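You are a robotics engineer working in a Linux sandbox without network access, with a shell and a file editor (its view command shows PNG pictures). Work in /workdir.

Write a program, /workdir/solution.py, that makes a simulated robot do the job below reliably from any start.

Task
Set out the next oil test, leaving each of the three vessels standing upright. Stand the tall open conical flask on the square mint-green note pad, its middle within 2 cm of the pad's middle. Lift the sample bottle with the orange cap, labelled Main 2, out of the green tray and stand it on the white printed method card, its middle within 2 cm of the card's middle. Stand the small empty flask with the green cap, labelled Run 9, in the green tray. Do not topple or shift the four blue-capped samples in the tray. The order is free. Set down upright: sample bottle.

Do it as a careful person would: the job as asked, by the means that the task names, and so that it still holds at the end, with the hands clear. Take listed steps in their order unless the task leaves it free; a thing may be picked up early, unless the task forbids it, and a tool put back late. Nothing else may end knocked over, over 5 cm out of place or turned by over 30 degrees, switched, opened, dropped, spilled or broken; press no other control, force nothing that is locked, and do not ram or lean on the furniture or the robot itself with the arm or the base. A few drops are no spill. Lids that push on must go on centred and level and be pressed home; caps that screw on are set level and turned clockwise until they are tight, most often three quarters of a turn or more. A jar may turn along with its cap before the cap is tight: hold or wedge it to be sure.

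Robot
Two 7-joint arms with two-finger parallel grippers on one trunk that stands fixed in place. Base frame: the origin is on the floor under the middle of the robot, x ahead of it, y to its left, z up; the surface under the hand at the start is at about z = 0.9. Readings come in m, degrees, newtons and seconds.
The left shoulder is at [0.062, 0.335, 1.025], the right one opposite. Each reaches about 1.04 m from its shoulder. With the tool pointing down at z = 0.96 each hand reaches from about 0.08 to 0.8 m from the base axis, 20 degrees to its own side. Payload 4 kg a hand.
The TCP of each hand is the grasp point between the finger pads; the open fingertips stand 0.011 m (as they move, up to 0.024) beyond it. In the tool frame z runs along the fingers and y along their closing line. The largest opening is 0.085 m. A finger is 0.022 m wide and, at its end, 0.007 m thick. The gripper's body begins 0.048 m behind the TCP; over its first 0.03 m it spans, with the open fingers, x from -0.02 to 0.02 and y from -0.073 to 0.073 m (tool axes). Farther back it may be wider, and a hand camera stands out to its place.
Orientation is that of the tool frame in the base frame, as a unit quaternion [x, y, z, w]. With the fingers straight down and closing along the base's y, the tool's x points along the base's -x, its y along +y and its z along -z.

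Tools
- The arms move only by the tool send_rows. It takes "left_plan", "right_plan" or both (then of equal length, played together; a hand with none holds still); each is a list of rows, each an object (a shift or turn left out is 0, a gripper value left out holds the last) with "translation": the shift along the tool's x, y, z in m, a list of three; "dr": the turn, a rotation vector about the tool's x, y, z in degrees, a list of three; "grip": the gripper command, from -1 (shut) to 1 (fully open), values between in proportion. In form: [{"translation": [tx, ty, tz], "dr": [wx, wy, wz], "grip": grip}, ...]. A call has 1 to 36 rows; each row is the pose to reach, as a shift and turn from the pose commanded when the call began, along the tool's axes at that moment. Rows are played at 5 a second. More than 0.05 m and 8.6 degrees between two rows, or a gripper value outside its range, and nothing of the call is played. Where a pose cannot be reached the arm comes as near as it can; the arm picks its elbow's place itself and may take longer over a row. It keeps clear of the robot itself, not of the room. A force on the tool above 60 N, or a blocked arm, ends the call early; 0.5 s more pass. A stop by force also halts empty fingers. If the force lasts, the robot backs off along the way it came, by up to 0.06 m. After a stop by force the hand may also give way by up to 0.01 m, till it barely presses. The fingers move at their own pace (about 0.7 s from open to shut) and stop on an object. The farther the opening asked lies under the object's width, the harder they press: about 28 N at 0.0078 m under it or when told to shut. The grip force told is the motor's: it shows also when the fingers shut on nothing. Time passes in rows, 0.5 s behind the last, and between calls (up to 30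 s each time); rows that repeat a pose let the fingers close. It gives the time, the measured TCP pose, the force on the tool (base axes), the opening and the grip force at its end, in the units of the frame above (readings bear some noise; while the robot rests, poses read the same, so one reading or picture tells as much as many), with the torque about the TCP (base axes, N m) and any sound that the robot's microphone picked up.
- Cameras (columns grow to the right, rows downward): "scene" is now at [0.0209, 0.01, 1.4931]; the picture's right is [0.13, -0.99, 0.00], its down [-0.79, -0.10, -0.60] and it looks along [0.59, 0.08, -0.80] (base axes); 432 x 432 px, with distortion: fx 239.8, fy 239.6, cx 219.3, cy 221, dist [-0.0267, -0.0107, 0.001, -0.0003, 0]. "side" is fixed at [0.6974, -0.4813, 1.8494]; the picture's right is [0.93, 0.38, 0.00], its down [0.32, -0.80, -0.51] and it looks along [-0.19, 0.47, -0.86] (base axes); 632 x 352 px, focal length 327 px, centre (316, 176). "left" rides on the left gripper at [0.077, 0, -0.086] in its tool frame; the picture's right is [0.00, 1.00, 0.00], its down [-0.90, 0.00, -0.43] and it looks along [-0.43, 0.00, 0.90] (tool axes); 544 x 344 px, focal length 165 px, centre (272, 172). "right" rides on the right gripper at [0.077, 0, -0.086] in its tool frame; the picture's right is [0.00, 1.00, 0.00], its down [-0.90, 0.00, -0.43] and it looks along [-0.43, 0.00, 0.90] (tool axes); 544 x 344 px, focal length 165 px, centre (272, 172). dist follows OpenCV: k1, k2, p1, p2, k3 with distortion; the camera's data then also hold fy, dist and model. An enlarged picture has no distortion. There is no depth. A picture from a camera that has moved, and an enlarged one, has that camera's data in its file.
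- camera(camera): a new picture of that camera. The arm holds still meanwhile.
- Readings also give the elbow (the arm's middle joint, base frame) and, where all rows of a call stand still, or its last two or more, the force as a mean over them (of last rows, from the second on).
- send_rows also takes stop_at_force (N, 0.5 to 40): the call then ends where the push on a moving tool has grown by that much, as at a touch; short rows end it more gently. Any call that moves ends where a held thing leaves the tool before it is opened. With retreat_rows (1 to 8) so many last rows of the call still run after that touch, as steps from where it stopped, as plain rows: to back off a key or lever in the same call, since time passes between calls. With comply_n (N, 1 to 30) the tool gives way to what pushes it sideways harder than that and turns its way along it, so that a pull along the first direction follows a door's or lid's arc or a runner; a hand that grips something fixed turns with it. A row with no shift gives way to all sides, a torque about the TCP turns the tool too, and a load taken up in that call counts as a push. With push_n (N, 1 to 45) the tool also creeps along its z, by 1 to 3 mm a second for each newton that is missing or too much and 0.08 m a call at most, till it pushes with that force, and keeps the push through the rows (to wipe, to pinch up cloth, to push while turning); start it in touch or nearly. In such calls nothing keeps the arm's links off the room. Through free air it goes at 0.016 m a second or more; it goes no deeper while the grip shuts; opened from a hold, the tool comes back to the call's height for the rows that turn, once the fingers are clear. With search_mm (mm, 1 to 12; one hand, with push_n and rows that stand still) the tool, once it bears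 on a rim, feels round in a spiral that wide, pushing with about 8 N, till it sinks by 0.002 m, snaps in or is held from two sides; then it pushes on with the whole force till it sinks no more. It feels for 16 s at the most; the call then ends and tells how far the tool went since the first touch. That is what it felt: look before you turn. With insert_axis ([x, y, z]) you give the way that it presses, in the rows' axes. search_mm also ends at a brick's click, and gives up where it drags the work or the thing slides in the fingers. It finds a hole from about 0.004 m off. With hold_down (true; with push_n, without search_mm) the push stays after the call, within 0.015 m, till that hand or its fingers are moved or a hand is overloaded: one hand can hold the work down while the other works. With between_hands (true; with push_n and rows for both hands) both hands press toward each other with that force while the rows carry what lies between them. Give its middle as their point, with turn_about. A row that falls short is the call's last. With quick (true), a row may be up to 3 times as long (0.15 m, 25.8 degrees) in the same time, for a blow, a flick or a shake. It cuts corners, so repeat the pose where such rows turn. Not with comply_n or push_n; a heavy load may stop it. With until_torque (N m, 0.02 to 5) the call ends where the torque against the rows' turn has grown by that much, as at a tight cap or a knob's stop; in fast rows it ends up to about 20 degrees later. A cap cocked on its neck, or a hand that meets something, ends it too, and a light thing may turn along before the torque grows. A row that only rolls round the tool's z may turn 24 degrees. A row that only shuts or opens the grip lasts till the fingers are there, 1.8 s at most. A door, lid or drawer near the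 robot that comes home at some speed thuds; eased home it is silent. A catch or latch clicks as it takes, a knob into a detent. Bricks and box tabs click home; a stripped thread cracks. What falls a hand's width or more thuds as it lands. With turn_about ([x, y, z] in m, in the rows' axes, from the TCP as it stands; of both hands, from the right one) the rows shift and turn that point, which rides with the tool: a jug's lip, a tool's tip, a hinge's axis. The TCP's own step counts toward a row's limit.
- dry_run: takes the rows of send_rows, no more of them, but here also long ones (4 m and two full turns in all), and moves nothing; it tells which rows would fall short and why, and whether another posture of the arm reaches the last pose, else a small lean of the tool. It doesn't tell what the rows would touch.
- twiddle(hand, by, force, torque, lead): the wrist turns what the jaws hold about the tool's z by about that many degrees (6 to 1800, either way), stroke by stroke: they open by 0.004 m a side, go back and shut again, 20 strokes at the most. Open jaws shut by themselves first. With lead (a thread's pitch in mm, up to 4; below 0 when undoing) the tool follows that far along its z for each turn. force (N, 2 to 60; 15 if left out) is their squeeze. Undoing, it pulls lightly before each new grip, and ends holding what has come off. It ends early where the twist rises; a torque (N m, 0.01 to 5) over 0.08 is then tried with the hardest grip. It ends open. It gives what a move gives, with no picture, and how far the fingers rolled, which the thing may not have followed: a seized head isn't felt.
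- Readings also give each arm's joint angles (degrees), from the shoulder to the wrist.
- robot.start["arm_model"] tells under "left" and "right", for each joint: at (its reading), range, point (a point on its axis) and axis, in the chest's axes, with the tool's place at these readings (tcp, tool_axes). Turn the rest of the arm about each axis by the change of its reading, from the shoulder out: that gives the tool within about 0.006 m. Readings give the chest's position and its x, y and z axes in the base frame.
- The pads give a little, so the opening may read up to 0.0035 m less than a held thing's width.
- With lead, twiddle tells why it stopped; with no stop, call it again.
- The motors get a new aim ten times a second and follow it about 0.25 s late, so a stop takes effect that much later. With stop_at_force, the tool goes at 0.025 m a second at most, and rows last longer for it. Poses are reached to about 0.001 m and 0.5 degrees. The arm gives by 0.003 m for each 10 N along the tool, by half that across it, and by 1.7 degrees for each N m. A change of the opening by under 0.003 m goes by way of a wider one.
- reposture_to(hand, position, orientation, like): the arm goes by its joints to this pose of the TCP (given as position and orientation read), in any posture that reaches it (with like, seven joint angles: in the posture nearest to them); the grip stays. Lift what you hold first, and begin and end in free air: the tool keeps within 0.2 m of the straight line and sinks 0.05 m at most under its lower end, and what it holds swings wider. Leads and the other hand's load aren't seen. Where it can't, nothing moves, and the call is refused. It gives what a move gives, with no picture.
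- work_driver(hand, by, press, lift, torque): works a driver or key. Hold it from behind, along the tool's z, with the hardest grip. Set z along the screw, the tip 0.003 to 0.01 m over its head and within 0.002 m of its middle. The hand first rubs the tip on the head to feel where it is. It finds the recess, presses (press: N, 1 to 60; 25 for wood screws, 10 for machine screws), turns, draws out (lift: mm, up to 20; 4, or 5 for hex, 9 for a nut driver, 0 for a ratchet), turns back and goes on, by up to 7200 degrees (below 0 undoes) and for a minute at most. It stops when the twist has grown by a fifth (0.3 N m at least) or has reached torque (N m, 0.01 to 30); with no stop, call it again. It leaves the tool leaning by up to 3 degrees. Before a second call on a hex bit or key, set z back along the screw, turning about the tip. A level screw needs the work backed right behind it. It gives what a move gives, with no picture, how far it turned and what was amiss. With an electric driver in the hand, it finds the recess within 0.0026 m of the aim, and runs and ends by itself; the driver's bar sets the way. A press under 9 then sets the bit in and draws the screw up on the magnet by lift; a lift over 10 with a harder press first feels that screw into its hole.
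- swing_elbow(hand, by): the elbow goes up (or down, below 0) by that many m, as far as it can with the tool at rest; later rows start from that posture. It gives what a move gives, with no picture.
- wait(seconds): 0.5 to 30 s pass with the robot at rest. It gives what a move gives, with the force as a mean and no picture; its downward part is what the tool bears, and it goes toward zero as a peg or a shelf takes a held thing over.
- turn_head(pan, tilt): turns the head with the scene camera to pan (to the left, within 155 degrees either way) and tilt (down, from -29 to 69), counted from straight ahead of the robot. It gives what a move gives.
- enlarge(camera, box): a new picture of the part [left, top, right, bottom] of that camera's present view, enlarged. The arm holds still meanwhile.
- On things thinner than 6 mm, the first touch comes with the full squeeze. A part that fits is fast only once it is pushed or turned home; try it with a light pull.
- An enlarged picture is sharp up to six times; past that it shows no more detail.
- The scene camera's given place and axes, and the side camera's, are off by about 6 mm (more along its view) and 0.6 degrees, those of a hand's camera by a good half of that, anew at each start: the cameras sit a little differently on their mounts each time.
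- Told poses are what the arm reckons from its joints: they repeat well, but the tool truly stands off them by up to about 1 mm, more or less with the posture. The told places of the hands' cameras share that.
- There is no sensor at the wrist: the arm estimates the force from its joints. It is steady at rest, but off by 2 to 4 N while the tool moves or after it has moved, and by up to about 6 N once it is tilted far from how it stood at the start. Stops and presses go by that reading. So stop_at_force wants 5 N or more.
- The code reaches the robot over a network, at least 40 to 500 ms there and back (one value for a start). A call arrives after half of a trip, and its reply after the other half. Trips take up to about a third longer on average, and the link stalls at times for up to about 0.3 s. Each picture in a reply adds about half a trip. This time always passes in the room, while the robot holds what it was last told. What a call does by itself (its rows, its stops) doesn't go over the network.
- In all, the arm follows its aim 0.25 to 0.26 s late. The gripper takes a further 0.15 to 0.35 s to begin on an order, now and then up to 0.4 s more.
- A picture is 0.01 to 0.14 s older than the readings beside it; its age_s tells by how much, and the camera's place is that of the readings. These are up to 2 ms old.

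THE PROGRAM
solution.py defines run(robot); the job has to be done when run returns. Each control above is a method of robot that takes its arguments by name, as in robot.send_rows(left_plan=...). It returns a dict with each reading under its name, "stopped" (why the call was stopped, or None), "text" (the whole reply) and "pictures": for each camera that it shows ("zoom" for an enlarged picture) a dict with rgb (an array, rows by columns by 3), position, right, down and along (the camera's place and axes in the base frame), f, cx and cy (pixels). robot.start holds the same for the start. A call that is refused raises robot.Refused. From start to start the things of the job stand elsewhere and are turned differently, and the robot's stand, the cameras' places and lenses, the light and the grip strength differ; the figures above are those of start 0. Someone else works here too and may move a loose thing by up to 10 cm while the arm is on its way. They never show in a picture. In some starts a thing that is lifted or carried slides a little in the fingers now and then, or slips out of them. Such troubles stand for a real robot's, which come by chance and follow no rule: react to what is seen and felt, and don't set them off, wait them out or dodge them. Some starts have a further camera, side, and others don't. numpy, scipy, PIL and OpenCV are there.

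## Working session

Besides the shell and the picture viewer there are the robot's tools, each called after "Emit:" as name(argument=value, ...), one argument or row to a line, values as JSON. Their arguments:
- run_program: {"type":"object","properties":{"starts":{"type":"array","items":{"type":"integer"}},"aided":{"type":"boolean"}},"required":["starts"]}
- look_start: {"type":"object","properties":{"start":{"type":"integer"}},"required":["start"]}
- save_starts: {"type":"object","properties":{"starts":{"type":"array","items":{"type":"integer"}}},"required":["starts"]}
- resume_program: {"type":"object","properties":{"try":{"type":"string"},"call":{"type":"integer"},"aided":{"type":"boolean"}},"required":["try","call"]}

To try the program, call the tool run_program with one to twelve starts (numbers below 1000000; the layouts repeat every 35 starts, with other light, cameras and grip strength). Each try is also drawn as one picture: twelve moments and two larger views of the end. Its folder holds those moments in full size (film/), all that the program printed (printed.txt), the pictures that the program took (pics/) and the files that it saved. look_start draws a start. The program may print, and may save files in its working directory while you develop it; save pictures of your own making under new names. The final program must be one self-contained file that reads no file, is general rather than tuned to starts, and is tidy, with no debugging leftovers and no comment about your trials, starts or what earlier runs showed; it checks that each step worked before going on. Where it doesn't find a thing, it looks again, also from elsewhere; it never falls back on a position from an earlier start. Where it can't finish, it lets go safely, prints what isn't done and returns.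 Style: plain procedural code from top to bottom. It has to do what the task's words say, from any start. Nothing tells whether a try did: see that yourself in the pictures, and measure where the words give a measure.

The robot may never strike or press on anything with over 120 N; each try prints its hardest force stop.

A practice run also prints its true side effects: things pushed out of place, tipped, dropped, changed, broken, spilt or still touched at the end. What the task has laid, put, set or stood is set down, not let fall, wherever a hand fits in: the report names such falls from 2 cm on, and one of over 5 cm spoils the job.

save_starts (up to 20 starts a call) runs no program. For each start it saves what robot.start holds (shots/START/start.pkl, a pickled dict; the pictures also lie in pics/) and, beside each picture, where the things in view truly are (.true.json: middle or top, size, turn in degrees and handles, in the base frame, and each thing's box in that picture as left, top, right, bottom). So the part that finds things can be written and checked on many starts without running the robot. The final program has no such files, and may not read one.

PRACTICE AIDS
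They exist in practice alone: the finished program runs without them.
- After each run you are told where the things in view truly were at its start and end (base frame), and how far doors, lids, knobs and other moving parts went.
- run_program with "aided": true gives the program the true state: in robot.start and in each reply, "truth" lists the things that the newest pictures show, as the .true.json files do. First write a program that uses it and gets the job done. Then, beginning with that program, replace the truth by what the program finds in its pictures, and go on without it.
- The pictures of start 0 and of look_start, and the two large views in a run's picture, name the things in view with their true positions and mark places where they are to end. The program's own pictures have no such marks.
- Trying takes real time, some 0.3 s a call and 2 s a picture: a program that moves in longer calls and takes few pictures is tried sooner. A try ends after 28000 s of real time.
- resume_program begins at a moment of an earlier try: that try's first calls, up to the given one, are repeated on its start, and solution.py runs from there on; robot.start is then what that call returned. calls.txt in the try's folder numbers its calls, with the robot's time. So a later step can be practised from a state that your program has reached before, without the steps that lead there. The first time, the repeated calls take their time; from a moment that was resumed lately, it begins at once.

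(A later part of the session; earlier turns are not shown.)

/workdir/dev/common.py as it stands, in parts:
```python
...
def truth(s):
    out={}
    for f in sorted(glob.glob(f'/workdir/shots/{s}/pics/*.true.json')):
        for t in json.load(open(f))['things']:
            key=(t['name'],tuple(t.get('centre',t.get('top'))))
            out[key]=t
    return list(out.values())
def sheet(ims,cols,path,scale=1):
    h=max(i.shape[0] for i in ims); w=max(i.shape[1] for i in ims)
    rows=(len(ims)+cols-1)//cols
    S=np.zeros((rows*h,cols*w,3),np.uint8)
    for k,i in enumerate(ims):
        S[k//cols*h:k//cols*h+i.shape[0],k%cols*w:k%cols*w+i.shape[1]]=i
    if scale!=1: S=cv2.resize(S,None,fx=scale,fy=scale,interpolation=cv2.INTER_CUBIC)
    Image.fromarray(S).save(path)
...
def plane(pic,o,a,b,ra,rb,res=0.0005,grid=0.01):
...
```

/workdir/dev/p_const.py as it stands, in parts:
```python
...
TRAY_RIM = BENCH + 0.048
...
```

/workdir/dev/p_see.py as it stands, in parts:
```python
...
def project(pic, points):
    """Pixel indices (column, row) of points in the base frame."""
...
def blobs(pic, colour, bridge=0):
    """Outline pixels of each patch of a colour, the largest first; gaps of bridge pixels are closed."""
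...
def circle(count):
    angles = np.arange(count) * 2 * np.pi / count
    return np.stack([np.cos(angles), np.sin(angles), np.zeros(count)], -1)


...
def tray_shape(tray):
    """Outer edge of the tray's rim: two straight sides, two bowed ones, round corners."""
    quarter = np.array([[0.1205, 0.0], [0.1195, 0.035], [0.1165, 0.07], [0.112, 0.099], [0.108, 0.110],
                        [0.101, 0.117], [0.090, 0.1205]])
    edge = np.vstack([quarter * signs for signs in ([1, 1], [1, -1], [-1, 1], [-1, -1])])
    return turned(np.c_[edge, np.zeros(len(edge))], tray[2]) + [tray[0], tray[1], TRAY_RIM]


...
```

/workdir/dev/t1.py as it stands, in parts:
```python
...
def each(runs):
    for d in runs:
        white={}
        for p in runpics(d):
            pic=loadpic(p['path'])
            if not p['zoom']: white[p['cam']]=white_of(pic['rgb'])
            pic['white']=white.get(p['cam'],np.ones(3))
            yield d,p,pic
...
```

```bash
cd /workdir; ls; ls dev runs | head -80; cat dev/p_const.py; cat dev/p_see.py
```

```text
dev
pics
runs
shots
solution.py
start0
view
dev:
aided1.py
aided2.py
c1.py
c2.py
common.py
k2.py
kin.py
lib0.py
p_const.py
p_see.py
spy.py
t1.py
t2.py

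runs:
002_start0
003_start0
004_start0
004_start1
004_start14
004_start2
004_start5
004_start7
005_start1
005_start10
005_start11
005_start3
005_start4
005_start5
005_start6
005_start7
005_start8
005_start9
"""Sets out the oil test: sample bottle onto the card, small flask into the tray, conical flask onto the pad."""
import cv2
import numpy as np
from scipy.optimize import least_squares
from scipy.spatial.transform import Rotation

# Heights in the base frame, and sizes, in metres.
BENCH = 0.900
TRAY_FLOOR = BENCH + 0.003
TRAY_RIM = BENCH + 0.048
PAD_TOP = BENCH + 0.008
PAD_HALF = 0.038
CARD_HALF = (0.0615, 0.043)
TRAY_FLOOR_HALF = np.array([0.092, 0.108])
UP = np.array([0.0, 0.0, 1.0])

# height: foot to top; radius: of the cap or rim; depth: of the cap; foot: radius of the body;
# grasp: how far under its top the vessel is held.
VESSELS = {
    "sample bottle": dict(hand="right", colour="orange", height=0.081, radius=0.019, depth=0.020,
                          foot=0.0245, grasp=0.010),
    "small flask": dict(hand="right", colour="green", height=0.094, radius=0.0155, depth=0.019,
                        foot=0.030, grasp=0.012),
    "conical flask": dict(hand="left", colour=None, height=0.144, radius=0.0185, depth=0.040,
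                          foot=0.042, grasp=0.028),
}

# Hue range in degrees, least saturation and least value, after white balance.
COLOURS = {
    "orange": (15, 48, 0.50, 0.18),
    "green": (114, 142, 0.38, 0.10),
    "tray": (80, 112, 0.28, 0.08),
    "mint": (143, 178, 0.17, 0.15),
    "blue": (216, 255, 0.28, 0.10),
}


# ---------------------------------------------------------------- pictures

def project(pic, points):
    """Pixel indices (column, row) of points in the base frame."""
    d = np.asarray(points, float) - pic["position"]
    depth = np.maximum(d @ pic["along"], 1e-3)
    x, y = d @ pic["right"] / depth, d @ pic["down"] / depth
    if pic.get("dist") is not None:
        k1, k2, p1, p2, k3 = pic["dist"]
        r2 = np.minimum(x * x + y * y, 2.5)
        gain = 1 + r2 * (k1 + r2 * (k2 + r2 * k3))
        x, y = (x * gain + 2 * p1 * x * y + p2 * (r2 + 2 * x * x),
                y * gain + 2 * p2 * x * y + p1 * (r2 + 2 * y * y))
    return np.stack([pic["cx"] - 0.5 + pic["f"] * x, pic["cy"] - 0.5 + pic.get("fy", pic["f"]) * y], -1)


def point_at_height(pic, pixel, z):
    """Roughly where a pixel's ray comes down to the height z, or None."""
    ray = (pic["along"] + pic["right"] * (pixel[0] + 0.5 - pic["cx"]) / pic["f"]
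           + pic["down"] * (pixel[1] + 0.5 - pic["cy"]) / pic["f"])
    if ray[2] > -0.2 or pic["position"][2] < z + 0.02:
        return None
    return pic["position"] + ray * (z - pic["position"][2]) / ray[2]


def pixel_size(pic, point):
    return max((np.asarray(point) - pic["position"]) @ pic["along"], 0.02) / pic["f"]


def plan_view(pic, middle, half, step):
    """The level square round a point, seen from above: grey picture, colour picture, grid of points."""
    ticks = np.arange(-round(half / step), round(half / step) + 1) * step
    grid = np.asarray(middle) + np.stack(np.broadcast_arrays(-ticks[:, None], -ticks[None, :], 0.0), -1)
    pixels = project(pic, grid).astype(np.float32)
    rgb = (pic["rgb"] / pic["white"]).astype(np.float32)
    rgb = cv2.GaussianBlur(rgb, (0, 0), max(0.4, 0.45 * step / pixel_size(pic, middle)))
    rgb = np.maximum(cv2.remap(rgb, pixels[..., 0], pixels[..., 1], cv2.INTER_CUBIC), 0)
    rows, columns = pic["rgb"].shape[:2]
    inside = ((pixels > 2) & (pixels < [columns - 3, rows - 3])).all(-1)
    return rgb, inside, grid


def white_of(rgb):
    """The colour cast of a picture, from its bright, nearly grey pixels."""
    pixels = rgb[::2, ::2].reshape(-1, 3).astype(float)
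    high, low = pixels.max(1), pixels.min(1)
    grey = pixels[(high < 245) & (low > 70) & (high - low < 0.33 * high)]
    if len(grey) < 200:
        return np.ones(3)
    return np.median(grey / grey.mean(1, keepdims=True), 0)


def blobs(pic, colour, bridge=0):
    """Outline pixels of each patch of a colour, the largest first; gaps of bridge pixels are closed."""
    rgb = cv2.GaussianBlur((pic["rgb"] / pic["white"] / 255).astype(np.float32), (0, 0), 0.7)
    hue, saturation, value = cv2.split(cv2.cvtColor(rgb, cv2.COLOR_RGB2HSV))
    low, high, least_saturation, least_value = COLOURS[colour]
    mask = ((hue > low) & (hue < high) & (saturation > least_saturation) & (value > least_value)).astype(np.uint8)
    speck = 5 if pic["f"] > 400 else 3
    mask = cv2.morphologyEx(mask, cv2.MORPH_OPEN, cv2.getStructuringElement(cv2.MORPH_ELLIPSE, (speck, speck)))
    if bridge:
        mask = cv2.morphologyEx(mask, cv2.MORPH_CLOSE, np.ones((bridge, bridge), np.uint8))
    outlines = cv2.findContours(mask, cv2.RETR_EXTERNAL, cv2.CHAIN_APPROX_NONE)[0]
    outlines = sorted((o for o in outlines if len(o) > 10), key=cv2.contourArea, reverse=True)
    return [o[:, 0] for o in outlines[:14]]


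def circle(count):
    angles = np.arange(count) * 2 * np.pi / count
    return np.stack([np.cos(angles), np.sin(angles), np.zeros(count)], -1)


def turned(points, yaw):
    return Rotation.from_rotvec(yaw * UP).apply(points)


def fit_outline(pic, outline, shape, guess):
    """Moves a solid, shape(values) -> corner points, till its silhouette is the outline.

    Returns the values and the misses, in metres, in 32 directions round the silhouette.
    """
    directions = circle(32)[:, :2].T
    seen = (outline @ directions).max(0) + 0.3
    scale = pixel_size(pic, shape(guess).mean(0))

    def misses(values):
        return ((project(pic, shape(values)) @ directions).max(0) - seen) * scale

    values = least_squares(misses, guess, x_scale=0.01, max_nfev=12).x
    values = least_squares(misses, values, loss="cauchy", f_scale=max(0.0007, scale), x_scale=0.01, max_nfev=20).x
    return values, np.abs(misses(values))


def cap_shape(vessel, top):
    rim = circle(40) * vessel["radius"] + top
    return np.vstack([rim, rim - vessel["depth"] * UP])


def find_caps(pic, colour, vessel, z, free_height=False):
    """(middle of the top, miss) of each upright cap of this colour and size at the height z, the best first."""
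    found = []
    for outline in blobs(pic, colour):
        guess = point_at_height(pic, outline.mean(0), z - vessel["depth"] / 2)
        if guess is None:
            continue
        scale = pixel_size(pic, guess)
        area = cv2.contourArea(cv2.convexHull(outline)) * scale ** 2
        if not 0.4 < area / (np.pi * vessel["radius"] ** 2) < 4:
            continue
        if free_height:
            top, misses = fit_outline(pic, outline, lambda v: cap_shape(vessel, v), np.r_[guess[:2], z])
        else:
            place, misses = fit_outline(pic, outline, lambda v: cap_shape(vessel, np.r_[v, z]), guess[:2])
            top = np.r_[place, z]
        miss = np.percentile(misses, 70)
        if miss < 0.0018 + 0.8 * scale:
            found.append((top, miss))
    return sorted(found, key=lambda item: item[1])


def find_samples(pic, tray):
    """(top, vessel) of each blue-capped sample in the tray."""
    found = [(miss, top, vessel) for vessel in (VESSELS["sample bottle"], VESSELS["small flask"])
             for top, miss in find_caps(pic, "blue", vessel, TRAY_FLOOR + vessel["height"])]
    samples = []
    for _, top, vessel in sorted(found, key=lambda item: item[0]):
        if in_tray(top, tray, -0.01) and all(apart(top, other) > 0.03 for other, _ in samples):
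            samples.append((top, vessel))
    return samples


def apart(a, b):
    """Level distance between two points."""
    return float(np.hypot(a[0] - b[0], a[1] - b[1]))


def wall_gap(point, tray):
    """How far inside the tray's walls a point is."""
    local = turned(np.r_[point[:2] - tray[:2], 0], -tray[2])[:2]
    return float((TRAY_FLOOR_HALF - np.abs(local)).min())


def in_tray(point, tray, margin=0.0):
    return wall_gap(point, tray) > margin


def tray_shape(tray):
    """Outer edge of the tray's rim: two straight sides, two bowed ones, round corners."""
    quarter = np.array([[0.1205, 0.0], [0.1195, 0.035], [0.1165, 0.07], [0.112, 0.099], [0.108, 0.110],
                        [0.101, 0.117], [0.090, 0.1205]])
    edge = np.vstack([quarter * signs for signs in ([1, 1], [1, -1], [-1, 1], [-1, -1])])
    return turned(np.c_[edge, np.zeros(len(edge))], tray[2]) + [tray[0], tray[1], TRAY_RIM]


def find_tray(pic):
    """(x, y, yaw) of the green tray, or None."""
    for outline in blobs(pic, "tray", bridge=7)[:2]:
        guess = point_at_height(pic, cv2.minAreaRect(outline)[0], TRAY_RIM)
        if guess is None:
            continue
        fits = [fit_outline(pic, outline, tray_shape, np.r_[guess[:2], yaw]) for yaw in np.arange(4) * np.pi / 4]
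        tray, misses = min(fits, key=lambda fit: np.minimum(fit[1], 0.01).mean())
        if np.percentile(misses, 70) < 0.003 + 2 * pixel_size(pic, guess):
            return tray
    return None


def pad_shape(pad):
    corners = turned(circle(4) * PAD_HALF * np.sqrt(2), pad[2]) + [pad[0], pad[1], BENCH]
    return np.vstack([corners, corners + (PAD_TOP - BENCH) * UP])


def find_pad(pic):
    """Middle of the top of the mint note pad, or None."""
    for outline in blobs(pic, "mint", bridge=7)[:3]:
        guess = point_at_height(pic, outline.mean(0), PAD_TOP)
        if guess is None:
            continue
        fits = [fit_outline(pic, outline, pad_shape, np.r_[guess[:2], yaw]) for yaw in np.arange(3) * np.pi / 6]
        pad, misses = min(fits, key=lambda fit: np.minimum(fit[1], 0.01).mean())
        if np.percentile(misses, 65) < 0.003 + 1.2 * pixel_size(pic, guess):
            return np.r_[pad[:2], PAD_TOP]
    return None


def card_print(step, degrees):
    """The card's border, heading and three lines of print as a square picture of ink."""
    fine = step / 4
    half = round(0.08 / step) * 4
    across, down = np.meshgrid(*[np.arange(-half - 1.5, half + 2) * fine] * 2)
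    c, s = np.cos(np.radians(degrees)), np.sin(np.radians(degrees))
    u, v = c * across + s * down, c * down - s * across
    edge = np.maximum(np.abs(u) - CARD_HALF[0], np.abs(v) - CARD_HALF[1])
    ink = 1.2 * (np.abs(edge) < 0.0006)
    for left, right, line, size in ((-0.053, 0.018, -0.0215, 0.0045), (-0.045, 0.057, 0.001, 0.0018),
                                    (-0.045, 0.025, 0.0155, 0.0023), (-0.045, 0.055, 0.030, 0.0021)):
        ink += (u > left) & (u < right) & (np.abs(v - line) < size)
    size = (half // 2 + 1,) * 2
    ink = cv2.GaussianBlur(cv2.resize(ink.astype(np.float32), size, interpolation=cv2.INTER_AREA), (0, 0), 0.0012 / step)
    return ink, cv2.resize((edge < 0.003).astype(np.float32), size, interpolation=cv2.INTER_NEAREST)


def find_card(pic, near, half):
    """(middle, likeness) of the best match for the method card within half of a point."""
    step = 0.002
    rgb, inside, grid = plan_view(pic, np.r_[near[:2], BENCH], half + 0.08, step / 4)
    grey = rgb.mean(-1)
    paper = cv2.morphologyEx(grey, cv2.MORPH_CLOSE, np.ones((9, 9), np.uint8))
    soft = cv2.blur(rgb, (5, 5))
    plain = inside & (paper > 55) & (soft.max(-1) - soft.min(-1) < 0.25 * soft.max(-1))
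    ink = np.clip((paper - grey) / (paper + 10) - 0.02, 0, 0.12) * plain
    ink = cv2.GaussianBlur(ink.astype(np.float32), (0, 0), 0.0015 * 4 / step)[::4, ::4].copy()
    grid = grid[::4, ::4]

    def match(degrees):
        pattern, area = card_print(step, degrees)
        pattern = (pattern - (pattern * area).sum() / area.sum()) * area
        total, square = (cv2.matchTemplate(image, area, cv2.TM_CCORR) for image in (ink, ink * ink))
        spread = np.sqrt(np.maximum(square - total ** 2 / area.sum(), 0) + area.sum() * 0.002 ** 2)
        likeness = cv2.matchTemplate(ink, pattern, cv2.TM_CCORR) / (spread * np.linalg.norm(pattern))
        row, column = np.unravel_index(likeness.argmax(), likeness.shape)
        return likeness.max(), degrees, grid[row + len(pattern) // 2, column + len(pattern) // 2]

    rough = max((match(degrees) for degrees in range(0, 360, 4)), key=lambda item: item[0])
    likeness, _, middle = max((match(rough[1] + more) for more in range(-2, 3)), key=lambda item: item[0])
    return middle, float(likeness)


def rim_scores(pic, middle, half, step=0.0005):
    """For each point of a level square, how much of the conical flask's glass rim runs round it (0 to 1)."""
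    rgb, inside, grid = plan_view(pic, middle, half + 0.02, step)
    shade = np.log(cv2.GaussianBlur(rgb.mean(-1), (0, 0), 0.7) + 25)
    slope = (cv2.Sobel(shade, cv2.CV_32F, 1, 0) + 1j * cv2.Sobel(shade, cv2.CV_32F, 0, 1)) / 8
    faint = 0.03 * min(1.0, step / pixel_size(pic, middle) + 0.2)
    lines = slope ** 2 / (np.abs(slope) ** 2 + faint ** 2) * inside
    reach = round(0.02 / step)
    ticks = np.arange(-reach, reach + 1) * step
    offset = ticks[None, :] + 1j * ticks[:, None]
    band = np.exp(-((np.abs(offset) - 0.0171) / 0.0022) ** 4)
    ring = band * np.exp(2j * np.angle(offset)) / band.sum()
    scores = sum(cv2.matchTemplate(np.float32(part(lines)), np.float32(part(ring)), cv2.TM_CCORR)
                 for part in (np.real, np.imag))
    return scores, grid[reach:-reach, reach:-reach]


def find_rims(pic, middle, half, count=1, step=0.0005):
    """(middle, score) of the likeliest rims within half of a point, at that point's height."""
    scores, grid = rim_scores(pic, middle, half, step)
    found = []
    for _ in range(count):
        row, column = np.unravel_index(scores.argmax(), scores.shape)
        found.append((grid[row, column], float(scores[row, column])))
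        scores[np.linalg.norm(grid - grid[row, column], axis=-1) < 0.012] = -1
    return found
```

```bash
cd /workdir; cat dev/common.py; cat dev/spy.py; cat dev/aided2.py; cat dev/t1.py; cat dev/t2.py
```

```text
import pickle, json, glob, numpy as np, cv2
from PIL import Image
def load(s): return pickle.load(open(f'/workdir/shots/{s}/start.pkl','rb'))
def truth(s):
    out={}
    for f in sorted(glob.glob(f'/workdir/shots/{s}/pics/*.true.json')):
        for t in json.load(open(f))['things']:
            key=(t['name'],tuple(t.get('centre',t.get('top'))))
            out[key]=t
    return list(out.values())
def sheet(ims,cols,path,scale=1):
    h=max(i.shape[0] for i in ims); w=max(i.shape[1] for i in ims)
    rows=(len(ims)+cols-1)//cols
    S=np.zeros((rows*h,cols*w,3),np.uint8)
    for k,i in enumerate(ims):
        S[k//cols*h:k//cols*h+i.shape[0],k%cols*w:k%cols*w+i.shape[1]]=i
    if scale!=1: S=cv2.resize(S,None,fx=scale,fy=scale,interpolation=cv2.INTER_CUBIC)
    Image.fromarray(S).save(path)
from scipy.spatial.transform import Rotation as Rot
def proj(pic,P):
    d=np.asarray(P,float)-pic['position']; z=d@pic['along']
    x=(d@pic['right'])/z; y=(d@pic['down'])/z
    if 'dist' in pic and pic['dist'] is not None:
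        k1,k2,p1,p2,k3=pic['dist']; r2=x*x+y*y; g=1+r2*(k1+r2*(k2+r2*k3))
        x,y=x*g+2*p1*x*y+p2*(r2+2*x*x), y*g+p1*(r2+2*y*y)+2*p2*x*y
    return np.stack([pic['cx']+pic['f']*x,pic['cy']+pic.get('fy',pic['f'])*y],-1)
def plane(pic,o,a,b,ra,rb,res=0.0005,grid=0.01):
    A=np.arange(ra[0],ra[1],res*np.sign(ra[1]-ra[0])); B=np.arange(rb[0],rb[1],res*np.sign(rb[1]-rb[0]))
    P=np.asarray(o)+A[None,:,None]*np.asarray(a)+B[:,None,None]*np.asarray(b)
    uv=(proj(pic,P)-0.5).astype(np.float32)
    im=cv2.remap(pic['rgb'],uv[...,0],uv[...,1],cv2.INTER_CUBIC)
    if grid:
        ov=im.copy()
        for v in np.arange(np.ceil(min(ra)/grid),max(ra)/grid)*grid:
            i=int(np.argmin(abs(A-v))); cv2.line(ov,(i,0),(i,len(B)),(255,0,0) if abs(v)<1e-6 else (0,255,255),1)
            if round(v/grid)%2==0: cv2.putText(im,f'{v*100:.0f}',(i,10),0,0.35,(255,0,255)); cv2.putText(ov,f'{v*100:.0f}',(i,10),0,0.35,(255,0,255))
        for v in np.arange(np.ceil(min(rb)/grid),max(rb)/grid)*grid:
            i=int(np.argmin(abs(B-v))); cv2.line(ov,(0,i),(len(A),i),(255,0,0) if abs(v)<1e-6 else (0,255,255),1)
            if round(v/grid)%2==0: cv2.putText(im,f'{v*100:.0f}',(0,i),0,0.35,(255,0,255)); cv2.putText(ov,f'{v*100:.0f}',(0,i),0,0.35,(255,0,255))
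        im=cv2.addWeighted(im,0.75,ov,0.25,0)
    return im
import os,re
def loadpic(path):
    j={k:(np.array(v) if isinstance(v,list) else v) for k,v in json.load(open(path[:-4]+'.json')).items()}
    j['rgb']=np.array(Image.open(path).convert('RGB')); return j
def runpics(d):
    calls=pickle.load(open(d+'/calls.pkl','rb')); out=[]
    for f in sorted(glob.glob(d+'/pics/*.png')):
        n,c=os.path.basename(f)[:-4].split('_'); n=int(n)
        name,kw,r=calls[n]
        out.append(dict(n=n,cam=kw.get('camera',c),zoom=c=='zoom',path=f,r=r,truth=r.get('truth',[]),read=[x[2] for x in calls[:n+1] if 'left_position' in x[2]][-1]))
    return out
def runpics(d):
    calls=pickle.load(open(d+'/calls.pkl','rb')); out=[]
    files=[f for f in sorted(glob.glob(d+'/pics/*.png'),key=lambda f:int(os.path.basename(f).split('_')[0])) if not os.path.basename(f).startswith('000_')]
    idx=[i for i,c in enumerate(calls) if c[0] in('camera','enlarge') and 'refused' not in c[2]]
    assert len(files)==len(idx),(len(files),len(idx))
    for f,n in zip(files,idx):
        name,kw,r=calls[n]
        out.append(dict(n=n,cam=kw['camera'],zoom=name=='enlarge',path=f,r=r,truth=r.get('truth',[]),read=[x[2] for x in calls[:n+1] if 'left_position' in x[2]][-1]))
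    return out

import pickle as _pk, time as _time
class Spy:
    def __init__(s,robot):
        s._r=robot; s.start=robot.start; s.Refused=robot.Refused; s.calls=[]; s._add('start',{},robot.start)
    def _add(s,name,kw,r):
        s.calls.append((name,kw,{k:v for k,v in r.items() if k not in('pictures','arm_model')}))
    def __getattr__(s,name):
        f=getattr(s._r,name)
        def g(**kw):
            try: r=f(**kw)
            except s.Refused as e:
                s._add(name,kw,{'refused':str(e)}); raise
            s._add(name,kw,r); return r
        return g
_run=run
def run(robot):
    import builtins
    spy=Spy(robot); log=open('log.txt','w'); old=builtins.print
    def pr(*a,**k): old('#%d'%(len(spy.calls)-1),*a,file=log,flush=True)
    globals()['print']=pr
    try: _run(spy)
    finally: _pk.dump(spy.calls,open('calls.pkl','wb'))
import numpy as np, pickle
from scipy.spatial.transform import Rotation as Rot
class S: pass
SH={'left':np.array([0.062,0.335,1.025]),'right':np.array([0.062,-0.335,1.025])}
UP=np.array([0,0,1.])
def pose(h): return np.array(S.r[h+'_position'],float), Rot.from_quat(S.r[h+'_orientation'])
def axes(heading,lean=0):
    return Rot.from_euler('z',heading,degrees=True)*Rot.from_euler('y',180-lean,degrees=True)*Rot.from_euler('z',180,degrees=True)
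def move(robot,h,p,R=None,grip=None,step=0.03,turn=7,tag='',**kw):
    p0,R0=pose(h)
    p=np.array(p,float); R=R0 if R is None else R
    rv=(R0.inv()*R).as_rotvec(degrees=True)
    n=int(max(1,np.ceil(np.linalg.norm(p-p0)/step),np.ceil(np.linalg.norm(rv)/turn)))
    n=min(n,36)
    rows=[]
    for k in range(1,n+1):
        row={'translation':R0.inv().apply((p-p0)*k/n).tolist(),'dr':(rv*k/n).tolist()}
        if grip is not None: row['grip']=grip
        rows.append(row)
    S.r=robot.send_rows(**{h+'_plan':rows},**kw)
    q,Q=pose(h)
    print(tag,h,'t',S.r['t'],np.round(p,3),'err',np.round((q-p)*1000,1),round((Q.inv()*R).magnitude()*57.3,1),(S.r['stopped'] or '')[:110],np.round(S.r[h+'_joint angles']).astype(int).tolist(),'F',S.r[h+'_force'],'w',S.r[h+'_gripper_width'],S.r[h+'_grasp_force'],[l for l in S.r['text'].split('\n') if 'sound' in l or 'heard' in l])
def grip(robot,h,g):
    S.r=robot.send_rows(**{h+'_plan':[{'grip':g}]}); print('  grip',S.r[h+'_gripper_width'],S.r[h+'_grasp_force'],S.r[h+'_force'],S.r['stopped'])
def see(robot,name,cam,zoom=0):
    r=robot.camera(camera=cam)
    T=r['truth']
    if zoom:
        pic=r['pictures'][cam]; P=S.pos[name]+[0,0,{'conical':0.07,'bottle':0.04,'small':0.045}.get(name,0)]; d=P-pic['position']; z=d@pic['along']; u=pic['cx']+pic['f']*(d@pic['right'])/z; v=pic['cy']+pic['f']*(d@pic['down'])/z; hw=max(35,pic['f']*zoom/z)
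        if 0<u<pic['rgb'].shape[1] and 0<v<pic['rgb'].shape[0]: robot.enlarge(camera=cam,box=[int(max(0,u-hw)),int(max(0,v-hw)),int(min(pic['rgb'].shape[1],u+hw)),int(min(pic['rgb'].shape[0],v+hw))])
    prev=S.pos[name]
    nm={'conical':'conical flask','pad':'mint note pad','card':'method card','bottle':'sample bottle','small':'sample flask'}[name]
    c=[t for t in T if t['name']==nm and not any(np.linalg.norm(np.array(t['centre'])-b)<0.004 for b in S.blue)]
    if not c: print('   not seen',name); return prev
    t=min(c,key=lambda t:np.linalg.norm(np.array(t['centre'])-prev))
    S.pos[name]=np.array(t['centre']); S.tilt=t['tilt']
    print('   see',name,t['centre'],'tilt',t['tilt'],'rel',np.round((S.pos[name]-pose('left' if cam=='left' else 'right')[0])*1000),'MOVED' if np.linalg.norm(S.pos[name]-prev)>0.01 and not S.hold else '')
    return S.pos[name]
def az(h,p): return np.degrees(np.arctan2(p[1]-SH[h][1],p[0]-SH[h][0]))
def lean_for(pts):
    for lean in range(25,56):
        ok=True
        for p in pts:
            w=p-axes(az('right',p),lean).apply([0,0,0.3194])
            ok&=np.linalg.norm(w-SH['right'])<0.722
        if ok: break
    return lean

def job(robot,h,name,gz,Rg,goal,Rp,lift,op,off=0.010,via=None):
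  base={'conical':0.972,'bottle':0.939,'small':0.9455}[name]
  for attempt in range(4):
    S.hold=False
    Rg_=Rg(S.pos[name])
    for dz in (0.10,0.04,0.0):
        for k in range(3):
            c=S.pos[name].copy(); g=np.array([c[0],c[1],gz+c[2]-base])-Rg_.apply([0,0,off])
            move(robot,h,g+dz*UP,Rg_,op,tag='pre')
            if np.linalg.norm(see(robot,name,h,0.04 if dz else 0)-c)<0.003: break
            if dz<0.1: move(robot,h,g+0.06*UP,Rg_,op,tag='back')
        if S.tilt>20: print('EVENT TOPPLED',name); robot.camera(camera='scene'); return
    grip(robot,h,-1); see(robot,name,h); S.hold=True
    rel=S.pos[name]-pose(h)[0]
    def held(tag,zoom=0):
        see(robot,name,h,zoom)
        if S.r[h+'_gripper_width']<0.02:
            print('EVENT LOST',name,tag,S.r['stopped'],pose(h)[0],S.pos[name],S.tilt); grip(robot,h,op); move(robot,h,pose(h)[0]*[1,1,0]+[0,0,max(1.12,pose(h)[0][2])]); see(robot,name,h,0.1); return False
        d=S.pos[name]-pose(h)[0]
        if abs(d[2]-rel[2])>0.003 or S.tilt>2: print('EVENT SLID',name,tag,np.round((d-rel)*1000),S.tilt,S.r[h+'_gripper_width']); rel[:]=d
        return True
    move(robot,h,g+lift[0]*UP,tag='lift',step=0.015)
    if not held('lift',0.04): continue
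    ok=True
    for v in via(S.pos[name]) if via else []:
        move(robot,h,v[0],v[1],tag='via',step=0.025)
        if not held('via'): ok=False; break
    if not ok: continue
    q=goal()-Rp.apply([0,0,off])
    move(robot,h,[q[0],q[1],gz+0.007+lift[1]],Rp,tag='carry',step=0.025)
    if not held('carry',0.05): continue
    q=goal()-Rp.apply([0,0,off])
    slid=gz+0.007*(off>0)-base+rel[2]
    move(robot,h,q+(0.012-slid)*UP,Rp,tag='lower',step=0.015)
    if not held('lower',0.08): continue
    move(robot,h,q-0.008*UP,Rp,tag='touch',stop_at_force=6); held('touch')
    grip(robot,h,op)
    move(robot,h,pose(h)[0]+0.09*UP,tag='clear'); see(robot,name,h,0.08)
    return
def rep(robot,h,p,R,like):
    try:
        S.r=robot.reposture_to(hand=h,position=list(p),orientation=R.as_quat().tolist(),like=like); print('reposture',S.r['t'],S.r[h+'_joint angles'],S.r[h+'_position'],S.r['stopped'])
    except robot.Refused as e: print('EVENT REFUSED',e)
def run(robot):
    S.r=robot.start; S.hold=False
    T=S.r['truth']; g=lambda n:[np.array(t.get('centre',t.get('top'))) for t in T if t['name']==n]
    card=g('method card')[0]; tray=card+[0.169,0.045,0.003]
    S.blue=[tray+d for d in ([-0.063,-0.046,0.039],[-0.045,0.005,0.039],[-0.027,0.074,0.046],[0.038,-0.018,0.046])]
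    S.pos=dict(conical=g('conical flask')[0],pad=g('mint note pad')[0],card=card,bottle=tray+[0.007,-0.077,0.039],small=card+[-0.306,0.014,0.045])
    p,R=pose('left'); move(robot,'left',[min(p[0],0.40),p[1],1.19]); rep(robot,'left',[0.33,0.30,1.19],axes(240),[-80,19,-113,84,18,103,90])
    robot.camera(camera='left'); robot.enlarge(camera='left',box=[136,20,408,200])
    p,R=pose('right'); move(robot,'right',[p[0],p[1],max(p[2],1.19)]); rep(robot,'right',[0.54,-0.30,1.19],axes(10,25),[-56,23,-88,78,31,76,-18])
    S.r=robot.turn_head(pan=-5,tilt=48); robot.camera(camera='scene'); robot.camera(camera='right')
    move(robot,'right',card+[-0.05,-0.02,0.22],axes(10,28)); see(robot,'card','right',0.11)
    move(robot,'right',tray+[-0.075,0,0.23],axes(10,40)); robot.camera(camera='right'); robot.enlarge(camera='right',box=[166,60,378,240])
    b=S.pos['bottle']; gz=0.971
    lean=lean_for([np.array([b[0],b[1],gz+0.1])]); print('lean',lean)
    hd=az('right',b)+8
    def cardgoal():
        see(robot,'card','scene',0.12)
        return np.r_[see(robot,'card','right')[:2],gz]
    job(robot,'right','bottle',gz,lambda c:axes(hd,lean),cardgoal,axes(hd,lean),(0.10,0.10),0.35)
    spot=tray+[0.046,0.058,0.085]
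    lean=lean_for([spot+0.10*UP]); print('lean',lean)
    Rp=axes(az('right',spot),lean)
    move(robot,'right',[0.5,-0.25,1.12],axes(40,lean))
    job(robot,'right','small',0.985,lambda c:axes(np.interp(c[0],[0.35,0.7],[80,az('right',spot)]),lean),lambda: spot,Rp,(0.04,0.11),0.25,via=lambda c:[(np.r_[tray[:2]+[-0.19,0.03],1.04],Rp),(np.r_[tray[:2]+[-0.17,0.03],1.105],Rp)] if c[0]<tray[0]-0.15 else [(np.r_[c[:2],1.105],Rp)])
    move(robot,'right',[0.6,-0.28,1.15],axes(20,30)); move(robot,'right',[0.40,-0.52,1.18],axes(0,15))
    c=S.pos['conical']; p=S.pos['pad']
    job(robot,'left','conical',1.025,lambda c:axes(az('left',c)+250),lambda: np.r_[see(robot,'pad','left')[:2],1.033],axes(az('left',p)+250),(0.035,0.028),0.8,off=0)
    robot.camera(camera='scene')
from common import *
import time,sys
exec(open('p_const.py').read()+open('p_see.py').read())
def tr(p,name): return [t for t in p['truth'] if t['name']==name]
def each(runs):
    for d in runs:
        white={}
        for p in runpics(d):
            pic=loadpic(p['path'])
            if not p['zoom']: white[p['cam']]=white_of(pic['rgb'])
            pic['white']=white.get(p['cam'],np.ones(3))
            yield d,p,pic
def visible(pic,P,m=20):
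    u=project(pic,P); return m<u[0]<pic['rgb'].shape[1]-m and m<u[1]<pic['rgb'].shape[0]-m
exec(open('t1.py').read())
for d in sorted(glob.glob('../runs/005_*')):
    s=int(d.split('start')[1]); card=np.array([t for t in truth(s) if t['name']=='method card'][0]['centre']); tray=card+[0.169,0.045,0.003]
    print('==',s)
    L=list(each([d])); o=''
    for _,p,pic in L[2:8]:
        t0=time.time(); t=find_tray(pic); o+=f" {p['cam'][0]}{'z' if p['zoom'] else ''}:"+('-' if t is None else str(np.round([(t[0]-tray[0])*1e3,(t[1]-tray[1])*1e3,(np.degrees(t[2])+90)%180-90]).astype(int).tolist()))
    print(' tray',o)
    for _,p,pic in L[6:8]:
        print(' samples',[(np.round((t[:2]-tray[:2])*1e3).astype(int).tolist(),v['colour'][0]) for t,v in find_samples(pic,np.r_[tray[:2],0])])
    o=''
    for _,p,pic in L[2:20]:
        if visible(pic,card) and (p['zoom'] or p['n']<13):
            t0=time.time(); m,l=find_card(pic,card+[0.02,0.03,0],0.1); o+=f" {p['cam'][0]}{'z' if p['zoom'] else ''}:{np.round((m-card)[:2]*1e3).astype(int).tolist()}{l:.2f}"
    print(' card',o,round(time.time()-t0,2))
```

View /workdir/start0/pics/000_scene.png

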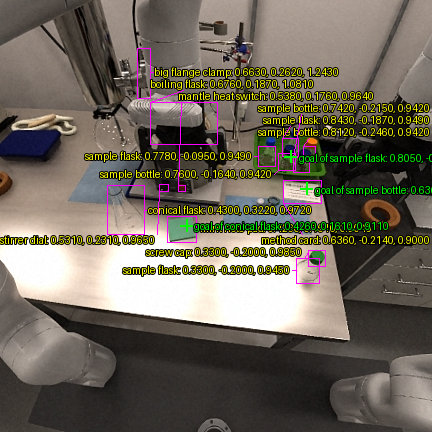

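```bash
cd /workdir/dev; cat > t3.py <<'E'
exec(open('t1.py').read())
ims=[]
for d in sorted(glob.glob('../runs/005_*'))[:6]:
    s=int(d.split('start')[1]); card=np.array([t for t in truth(s) if t['name']=='method card'][0]['centre']); tray=card+[0.169,0.045,0.003]
    L=list(each([d]))
    for _,p,pic in L[6:7]:
        im=pic['rgb'].copy(); k=2
        im=cv2.resize(im,None,fx=k,fy=k,interpolation=cv2.INTER_CUBIC)
        for o in blobs(pic,'tray',7)[:3]: cv2.polylines(im,[(o*k+k//2).astype(np.int32)],True,(255,0,0),1)
        sh=tray_shape(np.r_[tray[:2],0])
        for u in project(pic,sh): cv2.circle(im,tuple(((u+0.5)*k).astype(int).tolist()),2,(255,255,0),-1)
        ims.append(im[0:560,250:850])
sheet(ims,3,'../view/a.png')
E
python t3.py
```

```text
(no output)
```

View /workdir/view/a.png

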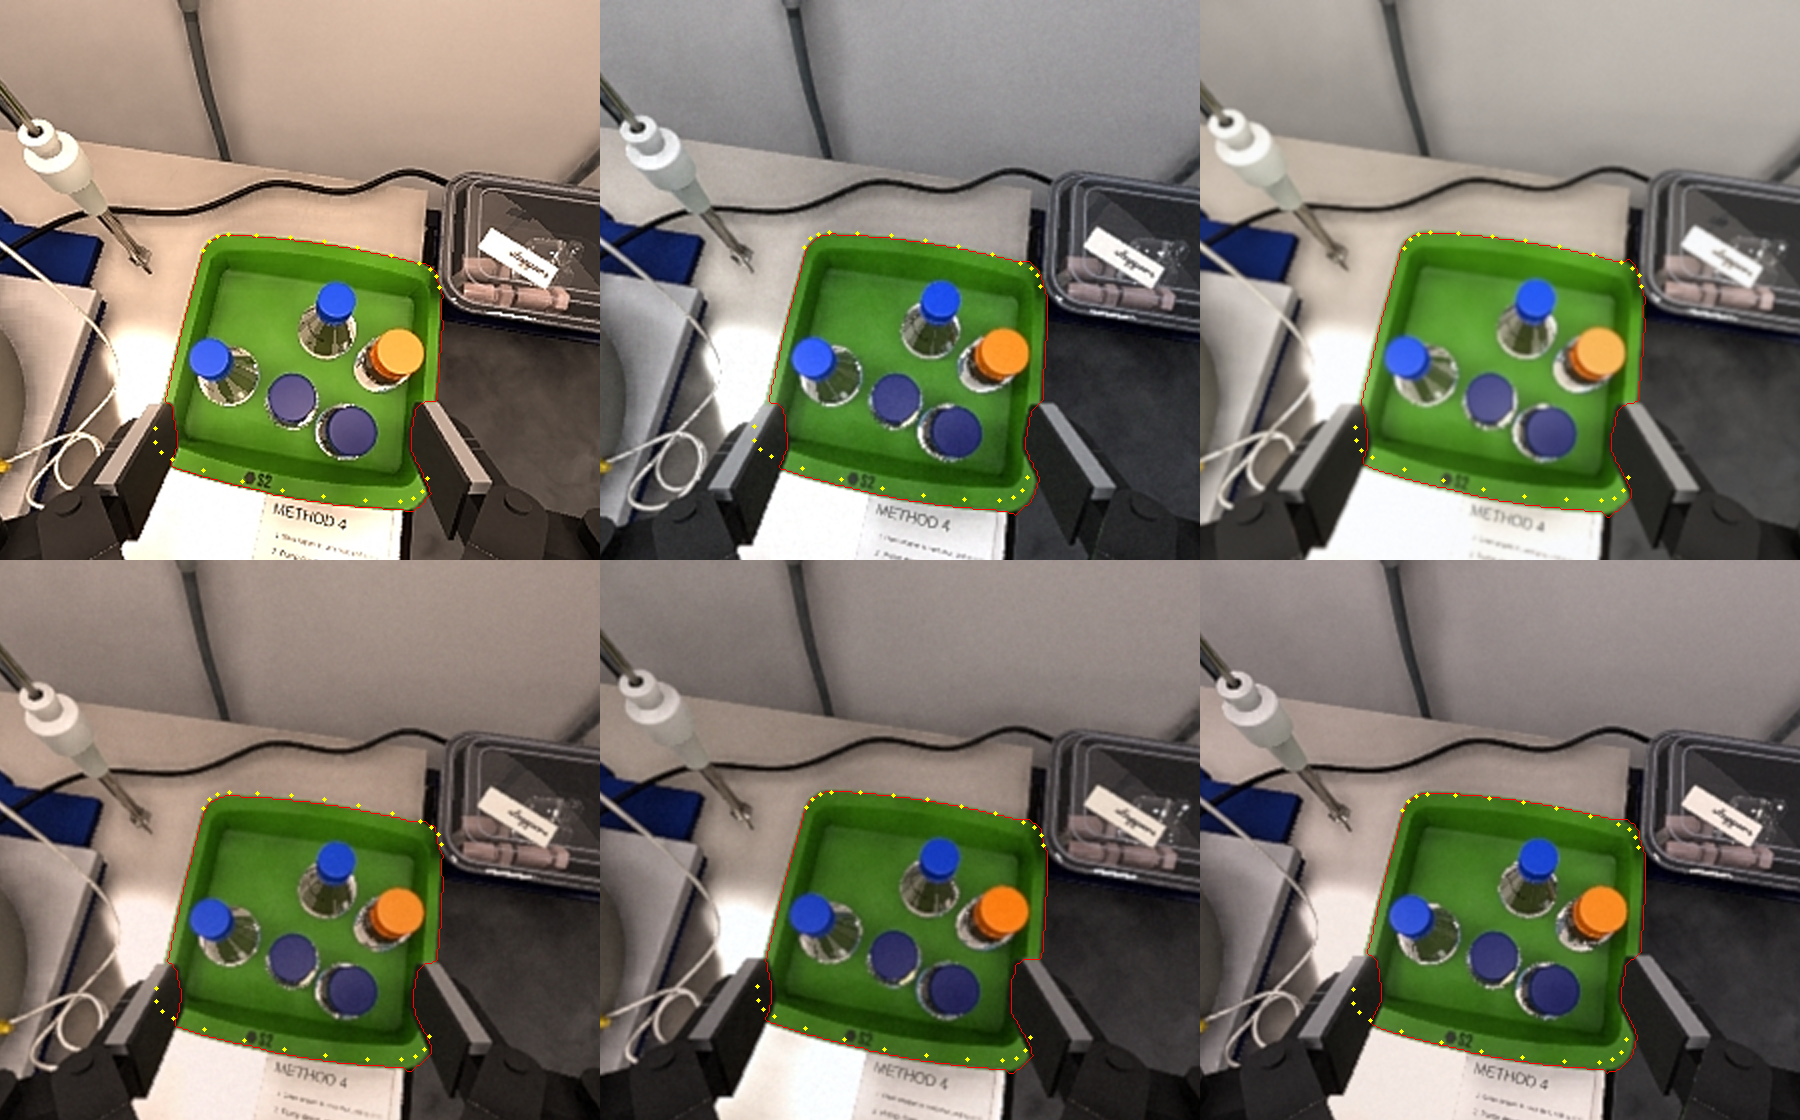

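```bash
cd /workdir/dev; cat > t3.py <<'E'
exec(open('t1.py').read())
ims=[]
for d in sorted(glob.glob('../runs/005_*'))[:3]:
    s=int(d.split('start')[1]); card=np.array([t for t in truth(s) if t['name']=='method card'][0]['centre']); tray=card+[0.169,0.045,0.003]
    L=list(each([d]))
    for i in (3,7):
        _,p,pic=L[i]
        print(p['cam'],p['zoom'],pic['position']-tray)
        im=plane(pic,[tray[0],tray[1],TRAY_RIM],[0,1,0],[1,0,0],(0.15,-0.15),(0.15,-0.15),res=0.0005,grid=0.01)
        ims.append(im)
sheet(ims[0::2]+ims[1::2],3,'../view/a.png')
E
python t3.py
```

```text
right False [-0.2315 -0.1261  0.3974]
right True [-0.0711 -0.0011  0.3476]
right False [-0.233  -0.0252  0.398 ]
right True [-7.240e-02 -3.000e-04  3.466e-01]
right False [-0.2317 -0.1252  0.3977]
right True [-7.170e-02 -2.000e-04  3.467e-01]
```

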